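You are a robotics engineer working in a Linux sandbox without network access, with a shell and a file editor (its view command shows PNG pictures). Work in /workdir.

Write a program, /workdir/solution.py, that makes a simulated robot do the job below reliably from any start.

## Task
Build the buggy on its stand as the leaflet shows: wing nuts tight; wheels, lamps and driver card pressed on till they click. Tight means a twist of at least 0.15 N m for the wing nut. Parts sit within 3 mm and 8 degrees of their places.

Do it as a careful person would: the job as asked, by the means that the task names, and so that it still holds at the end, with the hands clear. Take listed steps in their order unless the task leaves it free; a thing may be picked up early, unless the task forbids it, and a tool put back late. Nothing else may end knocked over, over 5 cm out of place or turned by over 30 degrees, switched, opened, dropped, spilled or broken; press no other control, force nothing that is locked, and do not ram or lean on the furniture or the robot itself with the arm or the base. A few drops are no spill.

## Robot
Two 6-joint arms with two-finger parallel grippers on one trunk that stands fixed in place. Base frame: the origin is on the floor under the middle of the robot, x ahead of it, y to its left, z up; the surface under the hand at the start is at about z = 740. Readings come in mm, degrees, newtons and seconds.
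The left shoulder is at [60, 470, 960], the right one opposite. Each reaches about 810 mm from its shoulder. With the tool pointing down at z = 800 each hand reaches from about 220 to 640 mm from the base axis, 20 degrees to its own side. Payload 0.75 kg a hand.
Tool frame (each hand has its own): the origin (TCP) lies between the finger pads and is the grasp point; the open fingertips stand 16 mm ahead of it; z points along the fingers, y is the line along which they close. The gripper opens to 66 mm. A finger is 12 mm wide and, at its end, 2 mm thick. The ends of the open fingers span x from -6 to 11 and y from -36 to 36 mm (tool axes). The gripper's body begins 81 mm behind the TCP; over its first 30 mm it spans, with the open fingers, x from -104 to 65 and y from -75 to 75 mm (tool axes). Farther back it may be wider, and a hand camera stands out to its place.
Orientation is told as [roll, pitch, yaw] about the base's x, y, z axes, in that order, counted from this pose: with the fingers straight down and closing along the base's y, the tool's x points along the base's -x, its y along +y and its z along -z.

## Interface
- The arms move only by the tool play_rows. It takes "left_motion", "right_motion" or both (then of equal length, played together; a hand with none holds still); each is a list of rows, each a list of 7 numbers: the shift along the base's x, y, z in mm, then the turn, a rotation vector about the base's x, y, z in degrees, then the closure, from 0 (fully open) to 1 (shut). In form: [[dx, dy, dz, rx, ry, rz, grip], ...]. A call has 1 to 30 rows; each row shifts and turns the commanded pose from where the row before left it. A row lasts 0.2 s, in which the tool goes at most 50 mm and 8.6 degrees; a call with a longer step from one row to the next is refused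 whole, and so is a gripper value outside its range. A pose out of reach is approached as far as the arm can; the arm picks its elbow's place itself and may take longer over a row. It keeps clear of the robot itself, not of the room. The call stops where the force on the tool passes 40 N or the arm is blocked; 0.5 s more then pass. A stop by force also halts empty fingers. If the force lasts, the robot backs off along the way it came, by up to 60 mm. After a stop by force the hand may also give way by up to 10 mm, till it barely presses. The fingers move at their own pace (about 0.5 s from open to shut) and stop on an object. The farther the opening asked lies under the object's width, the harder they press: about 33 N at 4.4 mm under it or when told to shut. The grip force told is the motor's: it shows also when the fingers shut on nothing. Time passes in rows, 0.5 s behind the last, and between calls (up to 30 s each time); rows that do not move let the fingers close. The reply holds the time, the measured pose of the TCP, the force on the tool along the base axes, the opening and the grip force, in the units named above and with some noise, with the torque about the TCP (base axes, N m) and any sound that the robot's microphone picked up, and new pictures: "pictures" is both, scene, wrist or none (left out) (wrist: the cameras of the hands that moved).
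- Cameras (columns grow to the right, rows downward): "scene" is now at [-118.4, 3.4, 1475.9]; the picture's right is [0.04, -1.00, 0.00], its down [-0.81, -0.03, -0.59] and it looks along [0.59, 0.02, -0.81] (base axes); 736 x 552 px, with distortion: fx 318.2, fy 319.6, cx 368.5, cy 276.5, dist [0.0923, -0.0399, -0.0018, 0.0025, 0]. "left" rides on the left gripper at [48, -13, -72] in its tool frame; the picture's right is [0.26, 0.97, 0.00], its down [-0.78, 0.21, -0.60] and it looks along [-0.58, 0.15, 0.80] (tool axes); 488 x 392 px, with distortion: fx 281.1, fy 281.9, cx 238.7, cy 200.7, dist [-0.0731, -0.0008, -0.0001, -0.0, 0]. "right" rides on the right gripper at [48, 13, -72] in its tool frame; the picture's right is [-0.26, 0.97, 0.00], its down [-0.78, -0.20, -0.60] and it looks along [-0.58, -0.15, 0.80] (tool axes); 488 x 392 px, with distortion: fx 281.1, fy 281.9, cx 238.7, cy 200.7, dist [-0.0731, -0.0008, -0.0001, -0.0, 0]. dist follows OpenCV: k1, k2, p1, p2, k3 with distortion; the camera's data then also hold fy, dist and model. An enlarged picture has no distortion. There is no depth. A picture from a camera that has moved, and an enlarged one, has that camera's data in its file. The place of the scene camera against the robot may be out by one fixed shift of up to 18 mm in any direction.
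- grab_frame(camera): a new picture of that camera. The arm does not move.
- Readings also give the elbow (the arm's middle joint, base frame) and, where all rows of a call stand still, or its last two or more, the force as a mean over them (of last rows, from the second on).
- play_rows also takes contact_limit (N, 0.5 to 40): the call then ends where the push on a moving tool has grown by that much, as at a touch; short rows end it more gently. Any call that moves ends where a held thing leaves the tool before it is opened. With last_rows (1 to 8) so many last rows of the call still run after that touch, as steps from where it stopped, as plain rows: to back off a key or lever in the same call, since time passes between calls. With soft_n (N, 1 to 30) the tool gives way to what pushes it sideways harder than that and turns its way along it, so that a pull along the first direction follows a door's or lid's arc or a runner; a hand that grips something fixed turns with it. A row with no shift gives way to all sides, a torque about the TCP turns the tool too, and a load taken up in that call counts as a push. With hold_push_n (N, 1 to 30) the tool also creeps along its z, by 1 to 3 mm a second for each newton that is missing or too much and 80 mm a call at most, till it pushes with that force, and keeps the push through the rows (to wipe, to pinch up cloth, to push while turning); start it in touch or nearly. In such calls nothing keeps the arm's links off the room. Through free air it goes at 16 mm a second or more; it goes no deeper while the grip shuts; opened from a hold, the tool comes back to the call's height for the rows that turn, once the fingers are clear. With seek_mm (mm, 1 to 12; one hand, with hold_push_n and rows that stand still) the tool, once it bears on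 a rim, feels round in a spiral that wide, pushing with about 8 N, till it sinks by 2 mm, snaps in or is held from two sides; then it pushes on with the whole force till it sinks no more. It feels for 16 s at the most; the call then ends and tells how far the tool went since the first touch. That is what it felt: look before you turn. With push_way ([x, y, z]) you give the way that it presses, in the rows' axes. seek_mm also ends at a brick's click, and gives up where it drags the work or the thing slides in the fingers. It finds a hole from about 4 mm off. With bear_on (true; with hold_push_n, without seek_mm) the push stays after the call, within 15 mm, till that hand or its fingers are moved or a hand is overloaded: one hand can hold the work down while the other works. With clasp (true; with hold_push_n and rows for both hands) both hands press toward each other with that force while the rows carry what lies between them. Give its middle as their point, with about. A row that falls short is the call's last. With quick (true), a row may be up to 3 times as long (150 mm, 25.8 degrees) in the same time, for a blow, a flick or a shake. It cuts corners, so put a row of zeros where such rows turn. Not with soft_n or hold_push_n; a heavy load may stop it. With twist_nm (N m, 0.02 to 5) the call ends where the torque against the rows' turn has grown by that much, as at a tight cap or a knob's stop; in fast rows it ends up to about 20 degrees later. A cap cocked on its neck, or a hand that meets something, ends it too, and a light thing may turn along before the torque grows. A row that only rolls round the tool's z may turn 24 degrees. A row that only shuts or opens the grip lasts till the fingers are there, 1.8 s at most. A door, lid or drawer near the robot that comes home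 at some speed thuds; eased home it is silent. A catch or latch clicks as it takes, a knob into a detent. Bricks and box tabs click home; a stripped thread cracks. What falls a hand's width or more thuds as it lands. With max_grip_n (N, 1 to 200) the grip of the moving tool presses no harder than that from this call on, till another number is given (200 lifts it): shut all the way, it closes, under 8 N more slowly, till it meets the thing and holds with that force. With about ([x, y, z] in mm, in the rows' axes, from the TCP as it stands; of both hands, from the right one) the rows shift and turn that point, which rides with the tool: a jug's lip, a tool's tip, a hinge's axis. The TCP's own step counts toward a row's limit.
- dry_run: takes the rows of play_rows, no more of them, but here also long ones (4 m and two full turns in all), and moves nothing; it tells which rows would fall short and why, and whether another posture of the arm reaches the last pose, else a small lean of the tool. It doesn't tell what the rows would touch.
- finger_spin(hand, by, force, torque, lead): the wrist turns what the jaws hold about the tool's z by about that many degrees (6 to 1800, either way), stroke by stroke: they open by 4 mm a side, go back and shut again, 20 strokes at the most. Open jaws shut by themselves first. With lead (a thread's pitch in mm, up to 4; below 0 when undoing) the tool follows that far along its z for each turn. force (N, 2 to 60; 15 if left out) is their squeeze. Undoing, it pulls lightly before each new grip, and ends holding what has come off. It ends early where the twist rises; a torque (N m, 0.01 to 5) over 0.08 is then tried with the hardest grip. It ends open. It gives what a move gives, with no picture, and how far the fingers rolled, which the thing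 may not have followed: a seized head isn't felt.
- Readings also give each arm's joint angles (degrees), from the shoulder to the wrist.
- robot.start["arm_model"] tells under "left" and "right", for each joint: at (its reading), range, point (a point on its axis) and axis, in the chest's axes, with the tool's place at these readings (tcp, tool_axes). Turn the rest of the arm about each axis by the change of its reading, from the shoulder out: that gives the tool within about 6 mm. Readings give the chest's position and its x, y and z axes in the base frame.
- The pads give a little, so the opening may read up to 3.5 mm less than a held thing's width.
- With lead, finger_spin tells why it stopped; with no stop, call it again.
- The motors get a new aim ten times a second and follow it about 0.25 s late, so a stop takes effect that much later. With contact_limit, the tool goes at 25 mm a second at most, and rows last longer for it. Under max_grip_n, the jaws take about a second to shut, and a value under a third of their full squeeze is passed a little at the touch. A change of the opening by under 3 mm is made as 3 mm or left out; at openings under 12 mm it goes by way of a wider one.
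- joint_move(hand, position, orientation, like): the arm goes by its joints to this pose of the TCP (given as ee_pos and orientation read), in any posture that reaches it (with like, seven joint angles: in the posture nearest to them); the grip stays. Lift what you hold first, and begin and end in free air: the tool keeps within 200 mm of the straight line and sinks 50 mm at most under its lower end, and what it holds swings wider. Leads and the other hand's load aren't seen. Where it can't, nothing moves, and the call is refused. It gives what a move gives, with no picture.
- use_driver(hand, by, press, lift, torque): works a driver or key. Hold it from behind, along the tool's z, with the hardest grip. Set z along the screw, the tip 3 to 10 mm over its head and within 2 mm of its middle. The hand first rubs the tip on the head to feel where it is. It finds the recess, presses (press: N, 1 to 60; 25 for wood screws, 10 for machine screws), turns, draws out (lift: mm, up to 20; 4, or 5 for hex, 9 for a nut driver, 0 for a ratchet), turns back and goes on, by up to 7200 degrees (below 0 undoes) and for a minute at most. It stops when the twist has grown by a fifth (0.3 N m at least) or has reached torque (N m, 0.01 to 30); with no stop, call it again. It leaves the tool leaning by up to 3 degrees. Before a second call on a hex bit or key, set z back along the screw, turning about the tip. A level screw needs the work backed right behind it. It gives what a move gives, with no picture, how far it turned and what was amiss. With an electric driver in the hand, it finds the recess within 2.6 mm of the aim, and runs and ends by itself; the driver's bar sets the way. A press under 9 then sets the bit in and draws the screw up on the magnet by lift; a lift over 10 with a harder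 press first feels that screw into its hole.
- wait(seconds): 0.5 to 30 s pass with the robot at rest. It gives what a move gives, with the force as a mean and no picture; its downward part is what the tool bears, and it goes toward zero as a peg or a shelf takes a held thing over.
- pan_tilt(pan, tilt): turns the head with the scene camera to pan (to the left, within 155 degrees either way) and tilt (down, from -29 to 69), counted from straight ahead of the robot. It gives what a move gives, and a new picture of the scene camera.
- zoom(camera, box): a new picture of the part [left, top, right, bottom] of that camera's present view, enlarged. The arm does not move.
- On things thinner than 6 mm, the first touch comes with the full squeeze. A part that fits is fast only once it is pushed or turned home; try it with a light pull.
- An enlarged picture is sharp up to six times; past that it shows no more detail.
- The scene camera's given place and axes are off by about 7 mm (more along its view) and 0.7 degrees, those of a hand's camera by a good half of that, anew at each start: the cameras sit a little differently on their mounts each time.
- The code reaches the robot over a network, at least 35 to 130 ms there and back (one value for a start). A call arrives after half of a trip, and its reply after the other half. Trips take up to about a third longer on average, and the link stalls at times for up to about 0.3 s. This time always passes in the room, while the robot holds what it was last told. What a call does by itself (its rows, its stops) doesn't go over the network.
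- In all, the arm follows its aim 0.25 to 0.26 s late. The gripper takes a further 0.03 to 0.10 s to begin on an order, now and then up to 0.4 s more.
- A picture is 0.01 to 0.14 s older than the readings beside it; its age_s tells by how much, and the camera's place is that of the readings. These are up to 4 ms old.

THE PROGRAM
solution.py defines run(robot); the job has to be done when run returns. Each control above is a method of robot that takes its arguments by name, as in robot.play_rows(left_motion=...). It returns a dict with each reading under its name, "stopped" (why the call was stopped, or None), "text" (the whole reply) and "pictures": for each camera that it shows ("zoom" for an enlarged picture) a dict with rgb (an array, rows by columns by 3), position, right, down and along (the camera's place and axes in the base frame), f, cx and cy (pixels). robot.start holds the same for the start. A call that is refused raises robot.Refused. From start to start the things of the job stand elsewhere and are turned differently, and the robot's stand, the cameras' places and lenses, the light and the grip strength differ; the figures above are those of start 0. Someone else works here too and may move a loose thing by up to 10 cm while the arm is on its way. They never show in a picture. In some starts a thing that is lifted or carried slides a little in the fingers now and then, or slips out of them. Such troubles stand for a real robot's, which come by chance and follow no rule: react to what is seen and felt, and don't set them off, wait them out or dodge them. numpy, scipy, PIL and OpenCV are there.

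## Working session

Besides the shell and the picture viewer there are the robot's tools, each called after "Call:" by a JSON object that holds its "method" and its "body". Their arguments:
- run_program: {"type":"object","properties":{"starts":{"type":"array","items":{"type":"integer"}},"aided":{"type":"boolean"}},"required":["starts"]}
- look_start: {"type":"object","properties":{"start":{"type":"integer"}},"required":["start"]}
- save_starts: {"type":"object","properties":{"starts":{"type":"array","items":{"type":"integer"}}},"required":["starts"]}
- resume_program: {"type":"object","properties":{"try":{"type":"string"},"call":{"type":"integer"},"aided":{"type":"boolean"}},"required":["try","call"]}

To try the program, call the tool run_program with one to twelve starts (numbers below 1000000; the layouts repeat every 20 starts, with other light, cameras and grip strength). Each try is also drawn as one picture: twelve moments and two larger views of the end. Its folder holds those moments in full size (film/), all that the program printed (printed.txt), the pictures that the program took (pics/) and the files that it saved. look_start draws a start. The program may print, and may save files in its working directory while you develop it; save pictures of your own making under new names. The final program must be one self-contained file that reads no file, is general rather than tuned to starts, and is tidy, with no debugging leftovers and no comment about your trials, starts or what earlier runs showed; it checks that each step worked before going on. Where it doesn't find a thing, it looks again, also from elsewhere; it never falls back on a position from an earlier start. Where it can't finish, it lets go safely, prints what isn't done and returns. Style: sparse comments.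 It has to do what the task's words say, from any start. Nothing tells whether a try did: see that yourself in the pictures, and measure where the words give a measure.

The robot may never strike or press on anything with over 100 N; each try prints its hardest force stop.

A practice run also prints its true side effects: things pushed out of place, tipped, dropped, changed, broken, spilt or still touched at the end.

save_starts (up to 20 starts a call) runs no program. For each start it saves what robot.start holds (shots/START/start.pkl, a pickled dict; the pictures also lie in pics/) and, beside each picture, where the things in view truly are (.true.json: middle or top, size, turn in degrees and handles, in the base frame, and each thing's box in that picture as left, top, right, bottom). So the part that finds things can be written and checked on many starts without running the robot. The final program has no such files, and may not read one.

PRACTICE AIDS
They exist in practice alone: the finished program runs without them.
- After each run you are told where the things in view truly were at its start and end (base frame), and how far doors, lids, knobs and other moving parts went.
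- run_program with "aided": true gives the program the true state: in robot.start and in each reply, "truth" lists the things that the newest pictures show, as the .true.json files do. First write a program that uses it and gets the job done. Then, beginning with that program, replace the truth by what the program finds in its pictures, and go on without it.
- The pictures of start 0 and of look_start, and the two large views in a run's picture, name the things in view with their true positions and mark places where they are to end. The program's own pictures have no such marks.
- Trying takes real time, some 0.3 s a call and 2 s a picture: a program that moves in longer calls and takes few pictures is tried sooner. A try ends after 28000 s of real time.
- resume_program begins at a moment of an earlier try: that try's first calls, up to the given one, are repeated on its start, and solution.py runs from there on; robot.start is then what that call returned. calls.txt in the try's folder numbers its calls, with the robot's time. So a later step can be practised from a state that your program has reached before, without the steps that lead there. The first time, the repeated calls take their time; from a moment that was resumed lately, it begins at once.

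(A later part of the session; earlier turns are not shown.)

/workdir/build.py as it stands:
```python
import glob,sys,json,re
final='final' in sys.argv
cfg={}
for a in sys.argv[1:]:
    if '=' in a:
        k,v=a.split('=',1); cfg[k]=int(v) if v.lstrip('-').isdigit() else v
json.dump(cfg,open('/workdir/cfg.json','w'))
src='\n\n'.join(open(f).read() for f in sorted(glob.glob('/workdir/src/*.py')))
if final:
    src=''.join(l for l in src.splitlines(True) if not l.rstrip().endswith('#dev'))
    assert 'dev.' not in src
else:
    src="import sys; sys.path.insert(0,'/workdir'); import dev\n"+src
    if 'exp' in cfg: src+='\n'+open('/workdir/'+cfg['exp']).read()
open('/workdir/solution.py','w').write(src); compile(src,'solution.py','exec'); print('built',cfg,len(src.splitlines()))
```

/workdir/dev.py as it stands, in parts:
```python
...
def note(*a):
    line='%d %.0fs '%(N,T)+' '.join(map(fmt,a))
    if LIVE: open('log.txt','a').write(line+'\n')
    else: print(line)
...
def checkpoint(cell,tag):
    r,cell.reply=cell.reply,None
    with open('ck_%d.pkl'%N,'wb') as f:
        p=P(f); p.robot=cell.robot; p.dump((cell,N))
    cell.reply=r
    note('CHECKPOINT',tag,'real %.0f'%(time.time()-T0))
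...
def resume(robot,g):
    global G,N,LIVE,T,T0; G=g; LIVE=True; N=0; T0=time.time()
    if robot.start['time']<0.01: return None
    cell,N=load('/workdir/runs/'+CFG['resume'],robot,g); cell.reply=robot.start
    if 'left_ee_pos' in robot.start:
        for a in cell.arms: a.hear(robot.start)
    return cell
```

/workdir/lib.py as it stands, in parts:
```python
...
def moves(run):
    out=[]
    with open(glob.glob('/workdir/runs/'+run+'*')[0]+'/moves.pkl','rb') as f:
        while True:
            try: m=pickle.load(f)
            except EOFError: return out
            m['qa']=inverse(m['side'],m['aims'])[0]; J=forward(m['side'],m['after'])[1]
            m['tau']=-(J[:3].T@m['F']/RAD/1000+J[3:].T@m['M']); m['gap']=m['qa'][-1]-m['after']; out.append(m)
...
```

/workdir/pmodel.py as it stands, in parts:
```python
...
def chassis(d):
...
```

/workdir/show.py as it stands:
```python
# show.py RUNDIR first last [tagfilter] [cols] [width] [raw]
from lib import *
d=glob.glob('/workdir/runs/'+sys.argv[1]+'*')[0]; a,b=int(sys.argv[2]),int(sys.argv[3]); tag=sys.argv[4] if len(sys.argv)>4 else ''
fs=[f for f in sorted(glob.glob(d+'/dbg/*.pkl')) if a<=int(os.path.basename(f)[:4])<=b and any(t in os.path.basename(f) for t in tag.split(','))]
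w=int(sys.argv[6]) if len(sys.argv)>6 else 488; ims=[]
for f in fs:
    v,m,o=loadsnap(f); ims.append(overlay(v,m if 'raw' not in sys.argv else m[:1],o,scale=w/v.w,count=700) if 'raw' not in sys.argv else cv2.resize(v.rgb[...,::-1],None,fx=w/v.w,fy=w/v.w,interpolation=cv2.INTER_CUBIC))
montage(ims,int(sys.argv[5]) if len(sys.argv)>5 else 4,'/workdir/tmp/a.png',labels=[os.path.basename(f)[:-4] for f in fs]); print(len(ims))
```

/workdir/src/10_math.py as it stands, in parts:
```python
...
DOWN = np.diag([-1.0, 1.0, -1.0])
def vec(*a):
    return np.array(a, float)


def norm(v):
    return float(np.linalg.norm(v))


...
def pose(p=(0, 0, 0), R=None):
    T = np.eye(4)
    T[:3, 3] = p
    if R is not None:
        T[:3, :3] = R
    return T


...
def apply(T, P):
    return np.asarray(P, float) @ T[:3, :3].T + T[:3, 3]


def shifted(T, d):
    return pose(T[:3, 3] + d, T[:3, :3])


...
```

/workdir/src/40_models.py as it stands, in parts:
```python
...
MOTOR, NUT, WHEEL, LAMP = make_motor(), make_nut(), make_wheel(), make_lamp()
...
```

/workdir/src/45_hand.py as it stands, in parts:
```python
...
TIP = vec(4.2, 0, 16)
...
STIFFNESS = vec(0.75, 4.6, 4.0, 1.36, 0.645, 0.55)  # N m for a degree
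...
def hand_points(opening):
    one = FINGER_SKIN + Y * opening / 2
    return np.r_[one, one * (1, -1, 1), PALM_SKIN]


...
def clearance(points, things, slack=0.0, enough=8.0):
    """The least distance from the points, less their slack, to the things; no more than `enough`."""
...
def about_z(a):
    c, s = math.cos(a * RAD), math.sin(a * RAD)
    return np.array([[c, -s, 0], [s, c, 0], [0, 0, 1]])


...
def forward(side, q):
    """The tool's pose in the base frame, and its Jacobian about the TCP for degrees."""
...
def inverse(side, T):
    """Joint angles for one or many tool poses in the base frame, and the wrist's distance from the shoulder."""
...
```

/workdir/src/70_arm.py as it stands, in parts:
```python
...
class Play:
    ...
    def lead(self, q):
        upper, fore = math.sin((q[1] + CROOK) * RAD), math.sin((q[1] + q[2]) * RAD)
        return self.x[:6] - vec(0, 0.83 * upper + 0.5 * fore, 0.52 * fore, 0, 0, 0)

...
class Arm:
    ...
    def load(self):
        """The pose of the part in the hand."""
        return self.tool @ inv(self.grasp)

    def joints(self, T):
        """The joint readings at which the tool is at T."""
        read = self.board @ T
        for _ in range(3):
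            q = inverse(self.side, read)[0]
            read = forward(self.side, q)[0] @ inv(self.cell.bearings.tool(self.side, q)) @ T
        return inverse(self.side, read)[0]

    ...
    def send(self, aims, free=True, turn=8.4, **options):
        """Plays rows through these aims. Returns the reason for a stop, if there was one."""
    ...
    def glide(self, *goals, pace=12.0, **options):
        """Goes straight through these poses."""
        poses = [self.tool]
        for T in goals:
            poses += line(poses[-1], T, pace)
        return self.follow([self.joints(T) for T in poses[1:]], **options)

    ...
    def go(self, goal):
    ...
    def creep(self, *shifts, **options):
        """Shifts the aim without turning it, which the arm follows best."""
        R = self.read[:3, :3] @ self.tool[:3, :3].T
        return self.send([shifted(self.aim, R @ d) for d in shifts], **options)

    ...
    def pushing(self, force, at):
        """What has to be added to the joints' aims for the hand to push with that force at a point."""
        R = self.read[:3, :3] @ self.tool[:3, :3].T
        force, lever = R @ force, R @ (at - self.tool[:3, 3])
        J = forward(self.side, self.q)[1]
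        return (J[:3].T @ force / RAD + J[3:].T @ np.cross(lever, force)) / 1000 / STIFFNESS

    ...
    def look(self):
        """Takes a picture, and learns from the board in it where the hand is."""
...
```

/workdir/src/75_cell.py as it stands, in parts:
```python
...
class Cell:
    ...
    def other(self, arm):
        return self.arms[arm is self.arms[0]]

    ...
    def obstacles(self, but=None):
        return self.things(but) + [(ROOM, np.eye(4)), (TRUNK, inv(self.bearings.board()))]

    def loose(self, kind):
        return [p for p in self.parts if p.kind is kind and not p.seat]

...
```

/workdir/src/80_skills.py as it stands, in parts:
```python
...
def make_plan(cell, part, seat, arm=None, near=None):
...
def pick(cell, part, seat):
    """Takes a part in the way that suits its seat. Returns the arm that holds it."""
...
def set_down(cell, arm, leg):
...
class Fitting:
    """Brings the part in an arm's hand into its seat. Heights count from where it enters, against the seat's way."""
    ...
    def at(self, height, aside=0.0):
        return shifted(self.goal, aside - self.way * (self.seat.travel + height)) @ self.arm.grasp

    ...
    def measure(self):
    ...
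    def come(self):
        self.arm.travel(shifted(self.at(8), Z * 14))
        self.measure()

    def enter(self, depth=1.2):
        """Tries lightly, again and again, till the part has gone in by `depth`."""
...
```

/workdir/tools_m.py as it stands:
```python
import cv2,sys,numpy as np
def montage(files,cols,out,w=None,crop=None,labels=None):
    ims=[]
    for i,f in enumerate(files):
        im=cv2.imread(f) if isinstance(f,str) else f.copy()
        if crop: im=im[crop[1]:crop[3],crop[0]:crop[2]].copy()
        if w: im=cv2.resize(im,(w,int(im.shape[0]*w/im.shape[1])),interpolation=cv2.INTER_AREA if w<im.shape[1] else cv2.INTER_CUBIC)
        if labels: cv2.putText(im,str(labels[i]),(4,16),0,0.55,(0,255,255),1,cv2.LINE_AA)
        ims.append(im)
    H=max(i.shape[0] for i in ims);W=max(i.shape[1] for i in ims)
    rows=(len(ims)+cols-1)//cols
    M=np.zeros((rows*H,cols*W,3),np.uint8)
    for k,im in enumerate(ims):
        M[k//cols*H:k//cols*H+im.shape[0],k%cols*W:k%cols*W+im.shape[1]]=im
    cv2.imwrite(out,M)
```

```bash
cd /workdir; grep -v -e ' look ' -e ' chassis ' -e ' load ' -e 'creep' -e glide -e ' nut \[' runs/029_start12/log.txt | cut -c1-170 | tail -70; tail -5 runs/029_start12/printed.txt
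```

```text
289 541s STOP stopped in row 9 (left hand): the torque grew by the amount asked; the commanded pose is now the measured one
289 541s rolled -148.35 -89.74 off [-1.2 1.2 -0.1] w 16.80
290 542s key right_mean force [0.01, 0.0, -0.05]
294 546s TIGHT 14.65 1.13
294 546s leg rear wing nut left 9.30 False lean 6.50 open 44.00 [0.0 0.0 1.0]
303 560s pinch off [0.1 -0.0 -0.2 -0.2 -0.0 -0.1]
304 561s width 26.80 28.00
312 573s leg rear wing nut left 5.06 True lean 35.25 open 44.00 [0.0 0.0 1.0]
319 581s pinch off [-0.5 -0.2 -0.0 -0.1 0.0 -0.2]
320 582s width 26.80 28.00
328 593s leg rear wing nut left 3.43 True lean 29.51 open 44.00 [0.0 0.0 1.0]
334 599s pinch off [-0.7 0.2 -0.3 -0.0 -0.1 -0.3]
335 600s width 26.80 28.00
340 609s    seen aside [2.0 1.0 0.0] h [28.1] turn [0.0 0.2 -0.0] F [-6.2 3.8 2.6]
342 611s    seen aside [-2.4 2.2 0.0] h [4.4] turn [0.4 -0.0 0.0] F [-8.2 4.6 4.1]
344 613s    stroke aside [0.8 0.3 0.0] h [-0.7] turn [0.3 -0.2 -0.0] F [-10.0 5.7 6.3]
347 616s    stroke aside [-0.1 -0.6 0.0] h [-3.8] turn [0.0 0.0 -0.1] F [-9.1 4.3 4.0]
348 616s    seen aside [0.2 -0.2 0.0] h [-3.6] turn [0.1 0.1 -0.0] F [-9.1 4.3 4.0]
348 616s ENTERED rear wing nut 1
350 617s    seen aside [-0.1 0.0 0.0] h [-6.3] turn [1.3 -0.3 0.0] F [-0.8 -2.0 2.9]
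357 633s rolled -42.01 160.04 off [-1.6 -0.9 -1.4] w 16.00
362 646s rolled -57.96 159.80 off [-0.8 0.6 -2.2] w 16.00
367 658s rolled -49.68 160.01 off [-0.2 -0.7 2.1] w 16.00
372 670s rolled -60.17 159.90 off [-0.3 0.1 -1.6] w 16.00
377 683s rolled -57.29 159.88 off [-2.6 -0.3 -1.3] w 16.00
382 695s rolled -62.60 159.77 off [-2.0 -0.4 -1.9] w 16.00
387 708s rolled -62.79 159.97 off [-1.5 -0.6 0.2] w 16.00
392 720s rolled -62.97 159.97 off [-1.1 -0.6 -0.9] w 16.00
397 732s rolled -61.91 160.07 off [-2.1 -0.3 -1.8] w 16.00
402 747s rolled -62.95 159.67 off [-0.1 -0.1 -1.4] w 16.00
407 759s rolled -58.97 160.14 off [-2.3 -0.5 -2.1] w 16.00
412 771s rolled -62.17 160.05 off [-2.6 -0.3 -2.5] w 16.40
417 787s STOP stopped in row 25 (left hand): the torque grew by the amount asked; the commanded pose is now the measured one
417 787s key stopped in row 25 (left hand) the torque grew by the amount asked; the commanded pose is now the measured one
417 787s rolled -63.99 98.45 off [1.5 0.7 -0.1] w 16.40
424 800s STOP stopped in row 13 (left hand): the torque grew by the amount asked; the commanded pose is now the measured one
424 800s key stopped in row 13 (left hand) the torque grew by the amount asked; the commanded pose is now the measured one
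424 800s rolled -121.50 -31.96 off [1.2 -0.6 -2.7] w 17.60
432 815s rolled -78.22 160.59 off [-3.1 -6.8 2.5] w 16.00
    self.measure()
    ~~~~~~~~~~~~^^
  File "solution.py", line 1853, in measure
    raise Trouble(f'the {self.seat.name} is not on its stud')
<run_path>.Trouble: the rear wing nut is not on its stud
```

```bash
cd /workdir; grep -e ' nut \[' -e ' look ' runs/029_start12/log.txt | cut -c1-170 | tail -10; head -12 runs/029_start12/log.txt | cut -c1-170; python show.py 029 410 440 nut 2 700
```

```text
410 763s look left [0.5 -1.0 0.3 0.1 -0.1 0.2] [0.5 0.6 0.5 0.2 0.2 0.2] 0.66 291.66 0
410 763s nut [55.0 0.2 28.3] turned 0.33 tilt 0.57 0.82 1
415 776s look left [0.8 -1.3 -0.5 0.1 -0.1 0.1] [0.5 0.6 0.5 0.2 0.2 0.2] 0.70 288.67 0
415 776s nut [54.8 0.2 28.1] turned 2.01 tilt 0.81 0.83 1
422 793s look left [0.1 0.2 0.2 -0.2 -0.1 0.2] [0.6 0.6 0.5 0.2 0.2 0.2] 0.58 274.49 0
422 793s nut [55.1 -1.1 27.5] turned -1.68 tilt 0.89 0.78 1
429 805s look left [0.1 0.3 -0.4 -0.0 -0.1 -0.0] [0.5 0.5 0.5 0.2 0.2 0.1] 0.58 269.96 0
429 805s nut [54.5 -1.2 28.2] turned 3.88 tilt 1.74 0.77 1
435 819s look left [0.4 -0.2 -0.3 -0.0 -0.1 0.1] [0.5 0.6 0.5 0.2 0.2 0.2] 0.38 291.22 9
435 819s nut [55.8 -0.0 29.4] turned 21.83 tilt 2.86 0.44 6
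287 536s look left [0.1 0.0 -0.3 -0.1 0.2 -0.0] [0.6 0.6 0.5 0.2 0.2 0.2] 0.69 220.62 0
287 536s nut [-55.6 0.1 27.6] turned 0.03 tilt 1.36 0.74 1
289 541s STOP stopped in row 9 (left hand): the torque grew by the amount asked; the commanded pose is now the measured one
289 541s rolled -148.35 -89.74 off [-1.2 1.2 -0.1] w 16.80
290 542s key right_mean force [0.01, 0.0, -0.05]
294 546s look left [0.6 0.4 0.6 -0.1 0.2 0.1] [0.5 0.5 0.5 0.1 0.2 0.1] 0.56 237.08 0
294 546s nut [-55.3 1.3 29.5] turned 2.04 tilt 0.28 0.67 1
294 546s TIGHT 14.65 1.13
294 546s leg rear wing nut left 9.30 False lean 6.50 open 44.00 [0.0 0.0 1.0]
296 552s look left [-0.3 0.3 -0.0 -0.1 0.0 -0.1] [0.6 0.6 0.5 0.2 0.2 0.2] 0.80 407.50 0
296 552s part wing nut [0.8 -0.7 0.1 1.3 0.5 -4.8] 0.79 110.06
298 555s look left [0.1 -0.1 -0.0 -0.1 -0.1 -0.1] [0.4 0.4 0.4 0.1 0.1 0.1] 0.84 354.38 0
5
```

View /workdir/tmp/a.png

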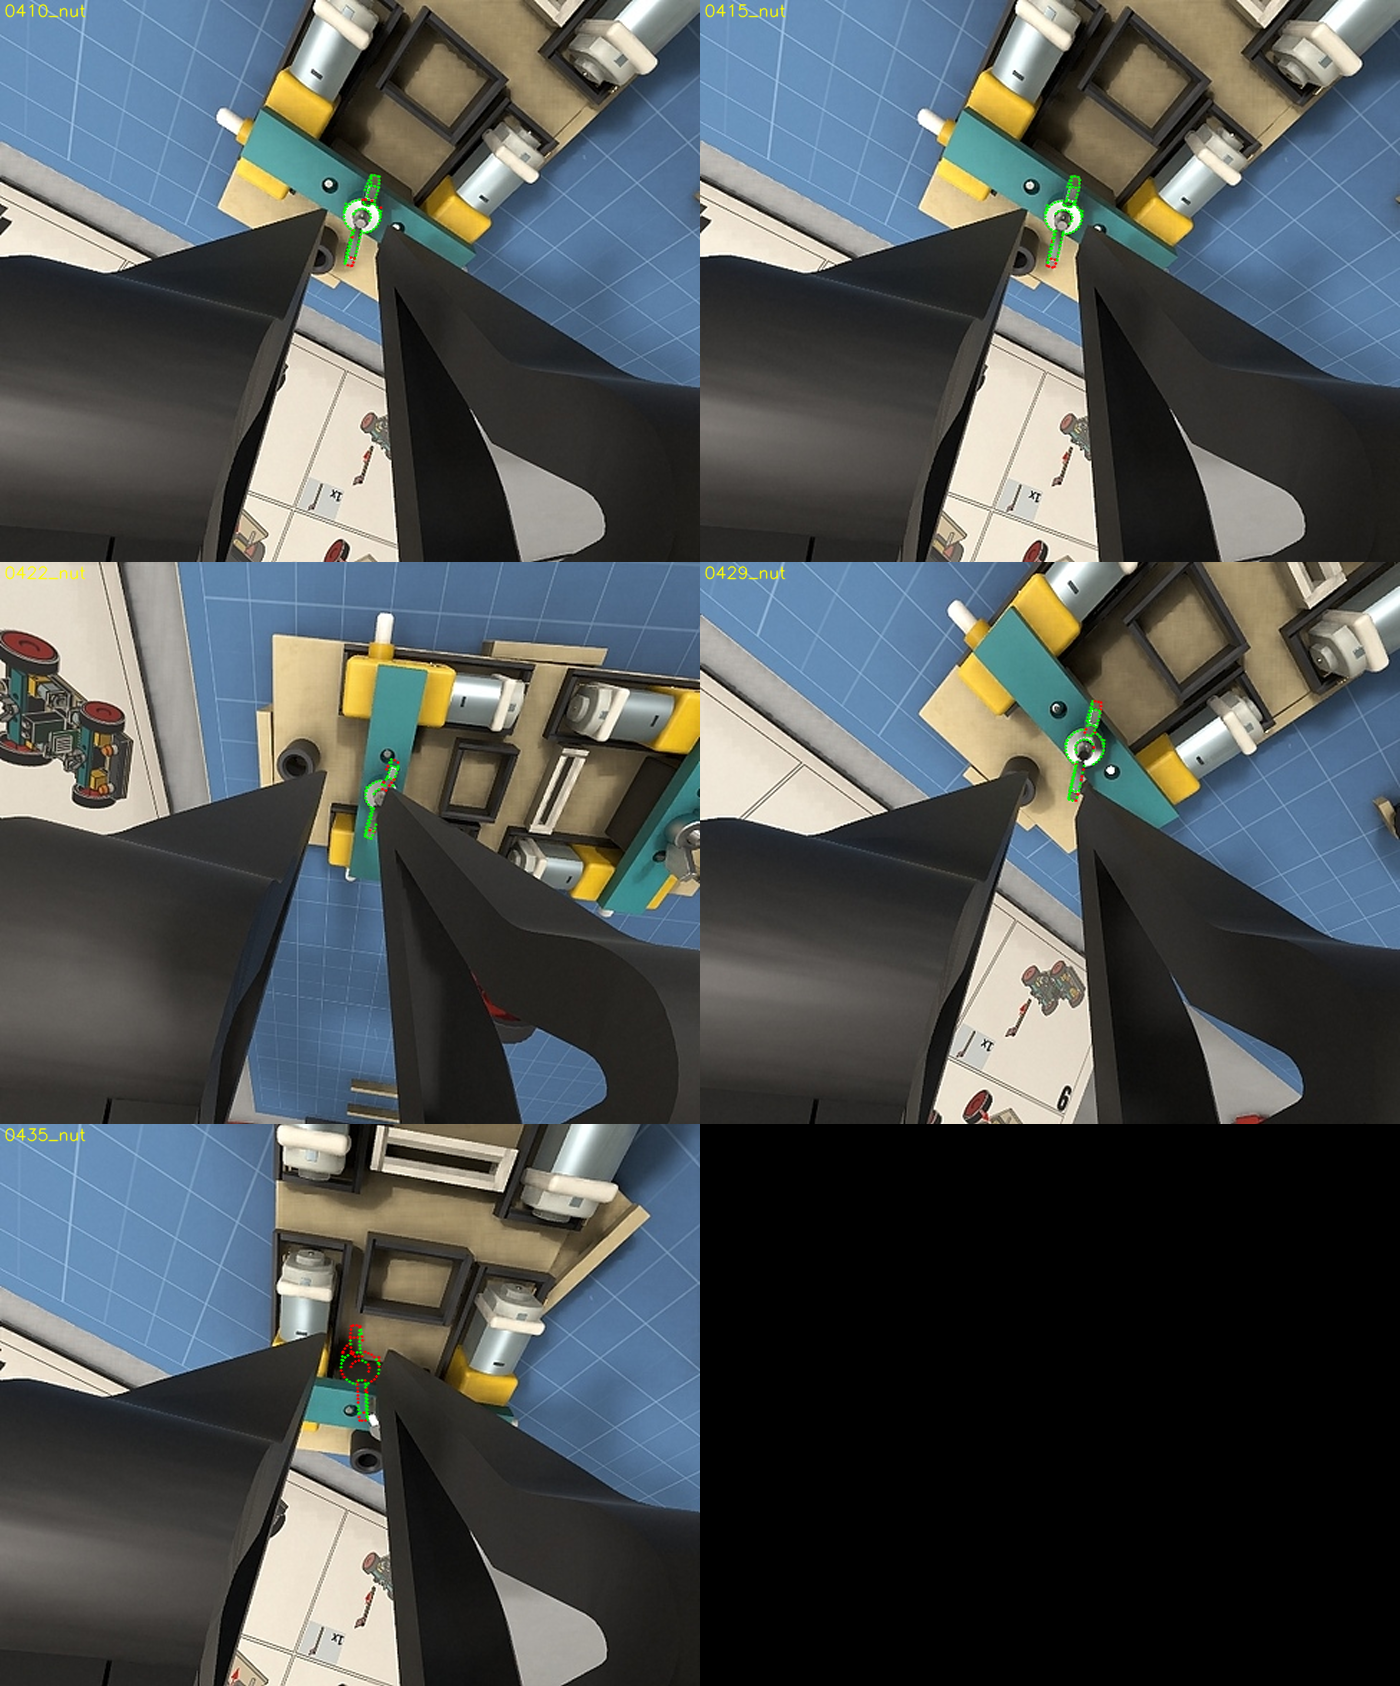

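```bash
cd /workdir
cat > e10.py <<'EOF'
def run(robot):
    cell=dev.resume(robot,globals())
    seat=cell.seats[10]; goal=cell.chassis@seat.T
    part=min(cell.loose(WHEEL),key=lambda p:norm(p.T[:3,3]-goal[:3,3]))
    for _ in range(4):
        arm=pick(cell,part,seat)
        leg=make_plan(cell,part,seat,arm)
        dev.note('plan',leg.last,leg.cost,'z',leg.leave.T[:3,2]*10,leg.width)
        if leg.last: break
        set_down(cell,arm,leg)
    cell.leg=leg; cell.arm=arm
    f=Fitting(cell,arm,seat,leg.to); cell.f=f
    f.come(); dev.checkpoint(cell,'wheel over')
    f.enter(); dev.checkpoint(cell,'wheel entered')
    arm.glide(f.at(-3.5),pace=1.5); f.measure()
    base=inverse(arm.side,arm.aim)[0]; q0=arm.q
    for F in (2,4,6,8,10,12,14,16):
        q=base+arm.pushing(f.way*F,arm.load[:3,3])
        arm.send([forward(arm.side,q)[0]],free=False)
        dev.note('PUSH',F,'dq',arm.q-q0,[l for l in cell.reply['text'].split('\n') if not l.startswith(('left_','right','chest','head','time','left joint'))])
        f.measure(); dev.note('board',cell.bearings.x[:6])
EOF
python build.py exp=e10.py resume=027_start12/ck_285.pkl
```

```text
built {'exp': 'e10.py', 'resume': '027_start12/ck_285.pkl'} 1930
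```

Call:
{"method": "resume_program", "body": {"try": "027_start12", "call": 285}}

```text
start 12: the program ran to its end; ended at 564 s after 35 calls; force stops 0; side effects: bg wheel1 is still touched; picture: runs/030_start12/film.png
truly, at the start (base frame, mm): yellow drive motor middle [355.0, 282.0, 760.0], turned 0.0 degrees; yellow drive motor middle [485.0, 282.0, 760.0], turned 180.0 degrees; yellow drive motor middle [355.0, -182.0, 760.0], turned 0.0 degrees; yellow drive motor middle [485.0, -182.0, 760.0], turned -180.0 degrees; teal clamp bar middle [407.0, 390.0, 760.0], turned -90.0 degrees; teal clamp bar middle [459.0, 390.0, 760.0], turned -90.0 degrees; grey bumper middle [479.0, 467.0, 755.0], turned 180.0 degrees; block battery middle [409.0, -246.0, 773.0], turned 46.0 degrees; flag mast middle [530.0, -303.0, 801.0], turned -90.0 degrees; red wheel middle [313.0, 184.0, 775.0], turned 0.0 degrees; red wheel middle [403.0, 184.0, 775.0], turned -180.0 degrees; red wheel middle [313.0, -84.0, 775.0], turned 0.0 degrees; red wheel middle [403.0, -84.0, 775.0], turned 180.0 degrees; wing nut middle [371.0, 399.0, 755.0], turned -50.0 degrees; amber lamp middle [373.0, -368.0, 756.0], turned -81.0 degrees; wing nut middle [307.0, 403.0, 755.0], turned -132.0 degrees
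truly, at the end (base frame, mm): yellow drive motor middle [381.0, 63.0, 782.0], turned 2.0 degrees; yellow drive motor middle [464.0, 66.0, 782.0], turned -178.0 degrees; yellow drive motor middle [384.0, -16.0, 781.0], turned 2.0 degrees; yellow drive motor middle [467.0, -13.0, 781.0], turned -178.0 degrees; teal clamp bar middle [369.0, 22.0, 795.0], turned 91.0 degrees; teal clamp bar middle [478.0, 27.0, 796.0], turned -88.0 degrees; grey bumper middle [464.0, 444.0, 755.0], turned -180.0 degrees; block battery middle [400.0, -270.0, 773.0], turned 47.0 degrees; flag mast middle [522.0, -326.0, 801.0], turned -90.0 degrees; red wheel middle [301.0, 159.0, 775.0], turned 1.0 degrees; red wheel middle [360.0, 81.0, 782.0], turned 176.0 degrees; red wheel middle [303.0, -109.0, 775.0], turned 0.0 degrees; red wheel middle [394.0, -108.0, 775.0], turned -179.0 degrees; wing nut middle [357.0, 374.0, 755.0], turned -50.0 degrees; amber lamp middle [365.0, -393.0, 756.0], turned -80.0 degrees; wing nut middle [369.0, 23.0, 806.0], turned -83.0 degrees
```

```bash
cd /workdir; grep -v -e ' look ' -e ' load ' -e 'creep' -e glide runs/030_start12/log.txt | cut -c1-170 | tail -70; tail -5 runs/030_start12/printed.txt
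```

```text
285 0s leg front left wheel left 0.01 True lean 6.70 open 66.00 [0.0 0.0 1.0]
287 541s part wheel [0.3 0.2 -0.2 0.3 -1.6 0.4] 0.72 143.77
289 543s part wheel [-0.0 -0.0 -0.1 0.1 -1.1 -0.1] 0.68 145.57
291 545s pinch off [0.9 0.1 -0.0 -0.1 -0.1 0.3]
292 546s width 50.80 52
294 548s plan True 0.00 z [0.1 -0.0 -10.0] 52
296 550s chassis [0.3 -0.5 0.1 -0.0 -0.1 -0.0] 0.65 85.66
296 550s    seen aside [-2.0 0.0 15.7] h [6.7] turn [0.0 -0.0 -0.2] F [-1.0 0.8 -0.3]
296 550s CHECKPOINT wheel over real 23
298 551s chassis [0.4 -0.9 0.2 0.1 -0.1 0.0] 0.61 85.20
298 551s    seen aside [0.8 0.0 1.3] h [6.5] turn [0.2 -0.0 0.5] F [-5.7 9.5 1.9]
301 554s    stroke aside [1.0 0.0 -0.8] h [-3.1] turn [0.2 0.0 0.5] F [-5.5 8.5 2.4]
302 554s chassis [0.5 -0.6 0.1 0.0 -0.1 -0.0] 0.66 85.60
302 554s    seen aside [0.8 0.0 -0.4] h [-3.4] turn [0.2 -0.0 0.4] F [-5.5 8.5 2.4]
302 554s ENTERED front left wheel 0
302 554s CHECKPOINT wheel entered real 31
304 555s chassis [0.5 -0.6 0.1 0.0 -0.1 -0.0] 0.65 87.19
304 555s    seen aside [0.7 0.0 -0.7] h [-5.1] turn [-0.3 0.0 0.0] F [7.6 -8.0 -5.1]
305 556s PUSH 2 dq [0.3 -0.1 0.2 0.1 -0.5 -0.4] []
306 556s chassis [0.1 -0.7 0.1 -0.0 -0.0 0.2] 0.67 101.97
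306 556s    seen aside [0.0 0.0 -0.3] h [-7.4] turn [-0.6 -0.0 -0.9] F [9.0 -8.1 -4.3]
306 556s board [9.7 4.7 -4.3 -0.1 -0.4 -0.5]
307 557s PUSH 4 dq [0.3 -0.2 0.3 0.1 -0.5 -0.5] []
308 557s chassis [-0.5 -0.8 0.2 -0.1 0.1 0.4] 0.62 100.28
308 557s    seen aside [-0.4 0.0 -0.2] h [-7.6] turn [-0.5 -0.0 -1.3] F [6.1 -0.3 -3.5]
308 557s board [9.7 4.7 -4.3 -0.1 -0.4 -0.5]
309 558s PUSH 6 dq [0.5 -0.2 0.3 -0.3 -0.6 -0.3] []
310 558s chassis [-0.5 -0.9 0.2 -0.1 0.1 0.5] 0.62 103.99
310 558s    seen aside [-0.4 0.0 -0.2] h [-8.0] turn [-0.4 -0.0 -1.5] F [6.7 1.3 -4.5]
310 558s board [9.7 4.7 -4.3 -0.1 -0.4 -0.5]
311 559s PUSH 8 dq [0.9 -0.3 0.4 -0.2 -1.6 -0.3] []
312 559s chassis [-0.7 -1.0 0.2 -0.1 0.1 0.8] 0.59 102.39
312 559s    seen aside [-0.4 0.0 -0.2] h [-7.9] turn [-1.0 -0.0 -2.3] F [7.6 0.9 -5.2]
312 559s board [9.1 0.5 -4.3 -0.1 -0.4 -0.4]
313 561s PUSH 10 dq [1.1 -0.3 0.4 -0.2 -1.7 -0.2] []
314 561s chassis [-0.7 -1.4 0.2 -0.1 0.1 0.8] 0.63 101.56
314 561s    seen aside [-0.6 0.0 0.2] h [-7.9] turn [-1.2 -0.0 -2.5] F [2.9 8.6 -4.6]
314 561s board [9.1 0.5 -4.3 -0.1 -0.4 -0.3]
315 562s PUSH 12 dq [2.8 -0.3 0.4 0.0 -3.1 -0.2] []
316 562s chassis [-0.4 -1.6 0.2 -0.1 0.1 0.8] 0.62 101.50
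316 562s    seen aside [-0.8 0.0 0.8] h [-7.3] turn [-2.1 -0.0 -4.6] F [5.7 0.6 -7.8]
316 562s board [0.5 -13.0 -4.3 -0.1 -0.4 0.0]
317 563s PUSH 14 dq [2.8 -0.3 0.4 0.1 -3.2 -0.2] []
318 563s chassis [-0.3 -1.4 0.2 -0.1 0.1 0.8] 0.63 101.22
318 563s    seen aside [-1.0 0.0 0.9] h [-7.5] turn [-2.1 -0.0 -4.4] F [2.5 7.3 -5.7]
318 563s board [0.4 -13.4 -4.2 -0.1 -0.4 -0.0]
319 564s PUSH 16 dq [3.3 -0.3 0.2 0.1 -3.7 -0.2] []
320 564s chassis [0.1 -1.5 0.4 -0.1 0.1 0.5] 0.61 104.27
320 564s    seen aside [-1.4 0.0 1.6] h [-7.4] turn [-1.8 -0.0 -4.7] F [3.9 9.1 -5.7]
320 564s board [-1.2 -18.7 -4.2 -0.1 -0.4 0.1]
```

```bash
cd /workdir; cat > t39.py <<'EOF'
from lib import *
ms=moves('030_start12')
for m in ms:
    if m['n']>=301:
        print(m['n'],'gap',m['gap']-m['lead'],'tau',m['tau'],'F',m['F'],'M',m['M'])
print(ms[-1]['after']); J=forward(1,ms[-1]['after'])[1]; print(J)
EOF
python t39.py; cat runs/030_start12/calls.txt | tail -4
```

```text
301 gap [ 0.43  0.49 -0.01 -0.05 -0.23  0.45] tau [ 0.61 -0.4  -2.95  0.25 -1.87  0.1 ] F [-5.5  8.5  2.4] M [-0.13 -0.07 -0.1 ]
303 gap [ 0.24 -0.96  0.66  0.19  0.13 -0.52] tau [ 0.38 -0.54  2.83 -0.01  2.24 -0.16] F [ 7.6 -8.  -5.1] M [-0.04 -0.01  0.16]
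305 gap [ 0.77 -0.87  0.22  0.24  0.03 -0.11] tau [ 0.88 -0.13  3.25  0.27  2.3  -0.15] F [ 9.  -8.1 -4.3] M [ 0.13 -0.01  0.15]
307 gap [ 1.46 -0.85 -0.04  0.39 -0.46  0.  ] tau [ 2.19 -1.1   0.55  0.66  0.7  -0.06] F [ 6.1 -0.3 -3.5] M [0.06 0.12 0.06]
309 gap [ 2.08 -0.89 -0.21  0.91 -0.89 -0.25] tau [ 2.92 -1.87 -0.16  1.01  0.38 -0.06] F [ 6.7  1.3 -4.5] M [0.26 0.11 0.07]
311 gap [ 2.47 -0.91 -0.48  1.03 -0.48 -0.25] tau [ 3.12 -1.95  0.09  1.11  0.65 -0.04] F [ 7.6  0.9 -5.2] M [0.18 0.01 0.04]
313 gap [ 3.03 -0.97 -0.58  1.11 -0.86 -0.32] tau [ 3.91 -3.29 -3.18  1.29 -1.26 -0.14] F [ 2.9  8.6 -4.6] M [0.31 0.03 0.15]
315 gap [ 2.11 -1.02 -0.75  1.06 -0.02 -0.34] tau [ 2.4  -3.52 -1.1   0.93  0.31 -0.02] F [ 5.7  0.6 -7.8] M [ 0.3  -0.04  0.03]
317 gap [ 2.66 -1.05 -0.96  1.06 -0.56 -0.31] tau [ 3.31 -3.57 -3.09  1.13 -0.99 -0.13] F [ 2.5  7.3 -5.7] M [ 0.2  -0.14  0.14]
319 gap [ 2.88 -1.12 -0.93  1.15 -0.55 -0.31] tau [ 4.33 -4.02 -3.67  1.46 -1.46 -0.05] F [ 3.9  9.1 -5.7] M [0.43 0.1  0.07]
[ 52.57  38.04  85.91  -1.08  52.74 -36.95]
[[-6.79 -1.78 -3.89 -2.22 -2.08 -0.  ]
 [-5.26  2.32  5.09 -1.66  2.79  0.  ]
 [ 0.   -8.59 -4.54 -0.04 -0.2  -0.  ]
 [-0.    0.79  0.79 -0.5   0.8  -0.05]
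 [-0.    0.61  0.61  0.66  0.6   0.04]
 [-1.    0.    0.    0.56  0.02  1.  ]]
317 562.9 s play_rows
318 563.0 s zoom
319 563.9 s play_rows
320 564.0 s zoom
```

View /workdir/runs/030_start12/film.png

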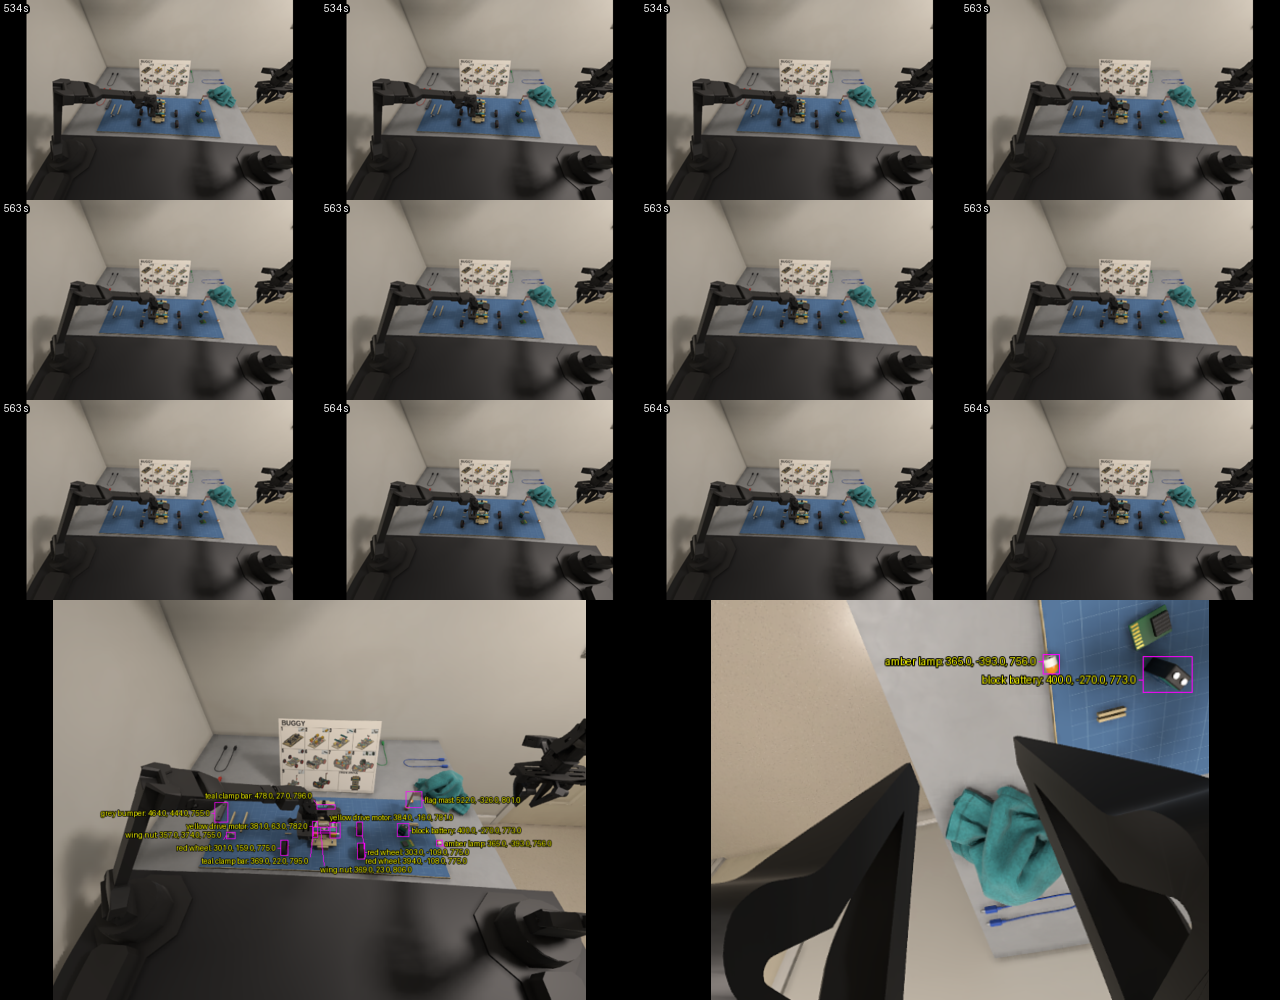

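```bash
cd /workdir; cat > e11.py <<'EOF'
def run(robot):
    cell=dev.resume(robot,globals()); arm,f=cell.arm,cell.f; o=cell.other(arm)
    def text(): return [l for l in cell.reply['text'].split('\n') if not l.startswith(('left_','right','chest','head','time','left joint'))]
    STIFFNESS[0]=1.38
    T=pose(vec(-50,-215,0)-about_z(35)@DOWN@TIP,about_z(35)@DOWN)
    dev.note('room',clearance(apply(T,hand_points(0)),cell.obstacles()[1:],0,30))
    o.closure=1; o.go(o.joints(shifted(T,Z*40))); o.look(); o.glide(shifted(T,Z*8),shifted(T,Z*-1),pace=4)
    ob=inverse(o.side,o.aim)[0]; q0=o.q; at=apply(o.tool,TIP)
    for F in [(0,0,-5),(0,0,-10),(0,0,-15),(0,0,-20),(0,0,-25),(0,0,-30),(0,4,-30),(0,8,-30),(0,0,-30)]:
        o.send([forward(o.side,ob+o.pushing(vec(*F),at))[0]],free=False)
        dev.note('BEAR',F,'dq',o.q-q0,'gap',inverse(o.side,o.aim)[0]-o.q-o.play.lead(o.q),'F',o.force,'tip',apply(o.tool,TIP)-at,text())
    dev.checkpoint(cell,'bearing')
    arm.glide(f.at(-4.5),pace=1.5); f.measure(); arm.creep(f.way*2); f.measure()
    base=inverse(arm.side,arm.aim)[0]; q0=arm.q
    for F in (3,6,9,12,15,18,21,24):
        o.send([forward(o.side,ob+o.pushing(vec(0,max(0,F-9)*0.7,-30),at))[0]],free=False)
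        arm.send([forward(arm.side,base+arm.pushing(f.way*F-Z*F/8,arm.load[:3,3]))[0]],free=False)
        dev.note('PUSH',F,'dq',arm.q-q0,'gap',inverse(arm.side,arm.aim)[0]-arm.q-arm.play.lead(arm.q),text())
        f.measure(); dev.note('board',cell.bearings.x[:6],'other tip',apply(o.tool,TIP)-at)
EOF
python build.py exp=e11.py resume=030_start12/ck_302.pkl
```

```text
built {'exp': 'e11.py', 'resume': '030_start12/ck_302.pkl'} 1928
```

Call:
{"method": "resume_program", "body": {"try": "030_start12", "call": 302}}

```text
start 12: the program ran to its end; ended at 586 s after 40 calls; force stops 1, the hardest at 42 N; side effects: buggy board is still touched; bg motor0 is still touched; bg wheel1 is still touched; picture: runs/031_start12/film.png
truly, at the start (base frame, mm): yellow drive motor middle [355.0, 282.0, 760.0], turned 0.0 degrees; yellow drive motor middle [485.0, 282.0, 760.0], turned 180.0 degrees; yellow drive motor middle [355.0, -182.0, 760.0], turned 0.0 degrees; yellow drive motor middle [485.0, -182.0, 760.0], turned -180.0 degrees; teal clamp bar middle [407.0, 390.0, 760.0], turned -90.0 degrees; teal clamp bar middle [459.0, 390.0, 760.0], turned -90.0 degrees; grey bumper middle [479.0, 467.0, 755.0], turned 180.0 degrees; block battery middle [409.0, -246.0, 773.0], turned 46.0 degrees; flag mast middle [530.0, -303.0, 801.0], turned -90.0 degrees; red wheel middle [313.0, 184.0, 775.0], turned 0.0 degrees; red wheel middle [403.0, 184.0, 775.0], turned -180.0 degrees; red wheel middle [313.0, -84.0, 775.0], turned 0.0 degrees; red wheel middle [403.0, -84.0, 775.0], turned 180.0 degrees; wing nut middle [371.0, 399.0, 755.0], turned -50.0 degrees; amber lamp middle [373.0, -368.0, 756.0], turned -81.0 degrees; wing nut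 middle [307.0, 403.0, 755.0], turned -132.0 degrees
truly, at the end (base frame, mm): yellow drive motor middle [394.0, 87.0, 782.0], turned 1.0 degrees; yellow drive motor middle [475.0, 90.0, 782.0], turned -178.0 degrees; yellow drive motor middle [395.0, 8.0, 781.0], turned 1.0 degrees; yellow drive motor middle [478.0, 11.0, 781.0], turned -179.0 degrees; teal clamp bar middle [381.0, 47.0, 795.0], turned 90.0 degrees; teal clamp bar middle [490.0, 50.0, 796.0], turned -89.0 degrees; grey bumper middle [479.0, 467.0, 755.0], turned 179.0 degrees; block battery middle [409.0, -246.0, 773.0], turned 46.0 degrees; red wheel middle [314.0, 184.0, 775.0], turned 0.0 degrees; red wheel middle [373.0, 104.0, 783.0], turned -179.0 degrees; red wheel middle [314.0, -84.0, 775.0], turned 0.0 degrees; red wheel middle [404.0, -84.0, 775.0], turned -180.0 degrees; wing nut middle [371.0, 399.0, 755.0], turned -50.0 degrees; amber lamp middle [373.0, -368.0, 756.0], turned -81.0 degrees; wing nut middle [380.0, 48.0, 806.0], turned -84.0 degrees; green driver card middle [361.0, -257.0, 755.0], turned -163.0 degrees
```

```bash
cd /workdir; grep -v -e ' look ' -e ' load ' -e 'creep' -e glide runs/031_start12/log.txt | cut -c1-200 | tail -70; tail -5 runs/031_start12/printed.txt
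```

```text
302 0s room 28.69
306 562s BEAR (0, 0, -5) dq [-0.1 -0.1 0.3 0.4 -0.4 -0.2] gap [-0.2 1.2 0.7 0.1 -0.5 -0.4] F [1.1 3.7 13.1] tip [-0.0 -0.1 -0.1] []
307 563s BEAR (0, 0, -10) dq [-0.1 -0.2 0.4 0.3 -0.5 -0.2] gap [-0.2 1.7 0.9 0.1 -0.4 -0.4] F [2.2 2.6 17.1] tip [-0.0 -0.1 -0.1] []
308 564s BEAR (0, 0, -15) dq [-0.2 -0.3 0.7 0.4 -1.0 -0.2] gap [-0.2 2.4 0.9 0.1 0.1 -0.4] F [2.1 3.3 22.3] tip [0.0 0.0 -0.3] []
309 564s BEAR (0, 0, -20) dq [-0.2 -0.3 0.6 0.4 -0.9 -0.2] gap [-0.2 2.8 1.2 0.0 -0.1 -0.3] F [-6.3 -4.0 24.8] tip [0.0 -0.0 -0.3] []
310 565s BEAR (0, 0, -25) dq [-0.2 -0.3 0.6 0.4 -0.9 -0.2] gap [-0.2 3.2 1.5 0.0 -0.1 -0.3] F [-1.6 -1.3 30.6] tip [0.0 -0.0 -0.3] []
311 566s BEAR (0, 0, -30) dq [-0.2 -0.3 0.6 0.6 -0.9 -0.5] gap [-0.1 3.7 1.7 -0.1 -0.1 -0.1] F [-0.4 1.2 34.6] tip [0.1 -0.1 -0.3] []
312 567s BEAR (0, 4, -30) dq [-0.2 -0.3 0.6 0.4 -1.0 -0.3] gap [0.7 3.6 1.4 0.4 -0.9 -0.2] F [-2.7 -4.8 35.3] tip [0.1 -0.0 -0.3] []
313 568s STOP stopped in row 1 (right hand): the force on the tool passed its limit at 42 N (the readings are from after the stop); the commanded pose is now the measured one
313 568s BEAR (0, 8, -30) dq [-0.4 -0.4 0.7 0.4 -1.2 -0.3] gap [0.2 1.0 0.3 -0.0 0.3 0.3] F [1.9 1.4 0.0] tip [1.6 -0.8 0.0] ['stops so far: 1, the hardest at 42 N', 'stopped in row 1 (right hand): th
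314 568s BEAR (0, 0, -30) dq [-0.4 -0.3 0.7 0.4 -1.2 -0.6] gap [0.0 3.8 1.6 0.1 0.2 0.0] F [1.0 0.9 25.0] tip [1.7 -0.8 -0.2] ['stops so far: 1, the hardest at 42 N']
314 568s CHECKPOINT bearing real 49
315 569s key left joints allow a turn about the tool's z of [130.0, -210.0]
316 569s chassis [0.5 -0.2 0.0 0.0 -0.1 -0.1] 0.64 90.03
316 569s    seen aside [0.5 0.0 0.0] h [-4.5] turn [0.1 -0.0 -0.2] F [6.9 -9.7 -5.3]
318 570s chassis [0.0 0.4 0.1 -0.0 -0.0 -0.1] 0.64 91.31
318 570s    seen aside [0.5 0.0 0.2] h [-4.3] turn [0.2 -0.0 -0.1] F [1.7 -3.1 -5.8]
319 571s key left_mean force [2.07, -3.33, -5.78]
319 571s key right_mean force [0.03, 0.65, 25.63]
320 572s PUSH 3 dq [0.1 -0.0 -0.1 0.2 -0.5 -0.1] gap [0.5 -0.5 -0.1 0.2 -0.5 -0.1] ['stops so far: 1, the hardest at 42 N']
321 572s chassis [0.5 -0.8 0.2 -0.0 -0.1 0.0] 0.64 97.73
321 572s    seen aside [0.4 0.0 0.5] h [-5.9] turn [-0.3 -0.0 -0.3] F [4.5 -3.8 -5.0]
321 572s board [9.5 4.7 -4.1 -0.1 -0.3 -0.5] other tip [1.7 -0.9 -0.2]
323 574s PUSH 6 dq [0.2 -0.1 -0.1 0.4 -0.7 -0.1] gap [1.0 -0.5 -0.3 0.3 -1.1 -0.0] ['stops so far: 1, the hardest at 42 N']
324 574s chassis [0.3 -1.1 0.3 -0.1 -0.0 0.1] 0.63 97.30
324 574s    seen aside [0.4 0.0 1.0] h [-7.1] turn [-0.5 -0.0 -0.6] F [-1.4 4.2 -5.3]
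324 574s board [9.5 4.8 -4.1 -0.1 -0.3 -0.5] other tip [1.7 -0.9 -0.2]
326 576s PUSH 9 dq [0.2 -0.1 -0.2 0.4 -0.7 -0.3] gap [1.6 -0.6 -0.4 0.5 -1.9 0.1] ['stops so far: 1, the hardest at 42 N']
327 576s chassis [0.2 -1.3 0.3 -0.0 -0.0 0.2] 0.63 104.28
327 576s    seen aside [0.6 0.0 1.3] h [-7.3] turn [-0.3 -0.0 -0.7] F [2.0 3.1 -2.6]
327 576s board [9.5 4.8 -4.1 -0.1 -0.3 -0.5] other tip [1.8 -1.0 -0.2]
329 578s PUSH 12 dq [0.2 -0.1 -0.1 0.6 -1.1 -0.4] gap [2.2 -0.6 -0.7 0.6 -2.3 0.3] ['stops so far: 1, the hardest at 42 N']
330 578s chassis [0.2 -1.4 0.4 -0.1 -0.1 0.2] 0.63 102.22
330 578s    seen aside [0.6 0.0 1.2] h [-8.2] turn [-0.5 -0.0 -0.8] F [2.2 4.8 -1.2]
330 578s board [9.5 4.8 -4.1 -0.1 -0.3 -0.5] other tip [1.8 -1.0 -0.3]
332 580s PUSH 15 dq [0.2 -0.2 -0.0 0.5 -1.3 -0.4] gap [2.9 -0.6 -1.0 0.8 -2.9 0.2] ['stops so far: 1, the hardest at 42 N']
333 580s chassis [0.3 -1.3 0.3 -0.1 -0.0 0.2] 0.62 102.23
333 580s    seen aside [0.4 0.0 1.4] h [-8.6] turn [-0.6 -0.0 -0.6] F [0.7 9.9 -0.4]
333 580s board [9.5 4.8 -4.1 -0.1 -0.3 -0.5] other tip [1.9 -1.1 -0.3]
335 582s SOUND ['snap']
335 582s key heard snap
335 582s PUSH 18 dq [0.4 -0.2 0.1 0.4 -1.7 -0.3] gap [3.3 -0.6 -1.3 1.2 -3.2 0.2] ['heard: snap', 'stops so far: 1, the hardest at 42 N']
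336 582s chassis [0.3 -1.3 0.4 -0.1 -0.0 0.3] 0.62 104.74
336 582s    seen aside [0.3 0.0 0.9] h [-9.2] turn [0.5 0.0 -0.1] F [0.2 12.1 1.2]
336 582s board [9.5 4.8 -4.1 -0.1 -0.3 -0.5] other tip [2.0 -1.1 -0.3]
338 584s PUSH 21 dq [0.4 -0.2 0.2 0.5 -1.8 -0.3] gap [4.0 -0.6 -1.6 1.3 -3.9 0.2] ['stops so far: 1, the hardest at 42 N']
339 584s chassis [0.2 -1.3 0.3 -0.1 0.0 0.3] 0.62 104.52
339 584s    seen aside [0.3 0.0 0.7] h [-9.3] turn [0.5 0.0 0.0] F [-2.0 19.4 1.8]
339 584s board [9.5 4.8 -4.1 -0.1 -0.3 -0.5] other tip [2.1 -1.2 -0.3]
341 585s PUSH 24 dq [0.8 -0.2 0.1 0.6 -2.7 -0.0] gap [4.2 -0.7 -1.7 1.5 -3.8 -0.1] ['stops so far: 1, the hardest at 42 N']
342 585s chassis [0.1 -1.5 0.4 -0.0 -0.0 0.5] 0.62 110.08
342 585s    seen aside [-0.0 0.0 0.7] h [-9.7] turn [1.5 0.0 0.8] F [-3.4 21.3 3.2]
342 585s board [9.5 4.8 -4.1 -0.1 -0.3 -0.5] other tip [2.2 -1.2 -0.4]
```

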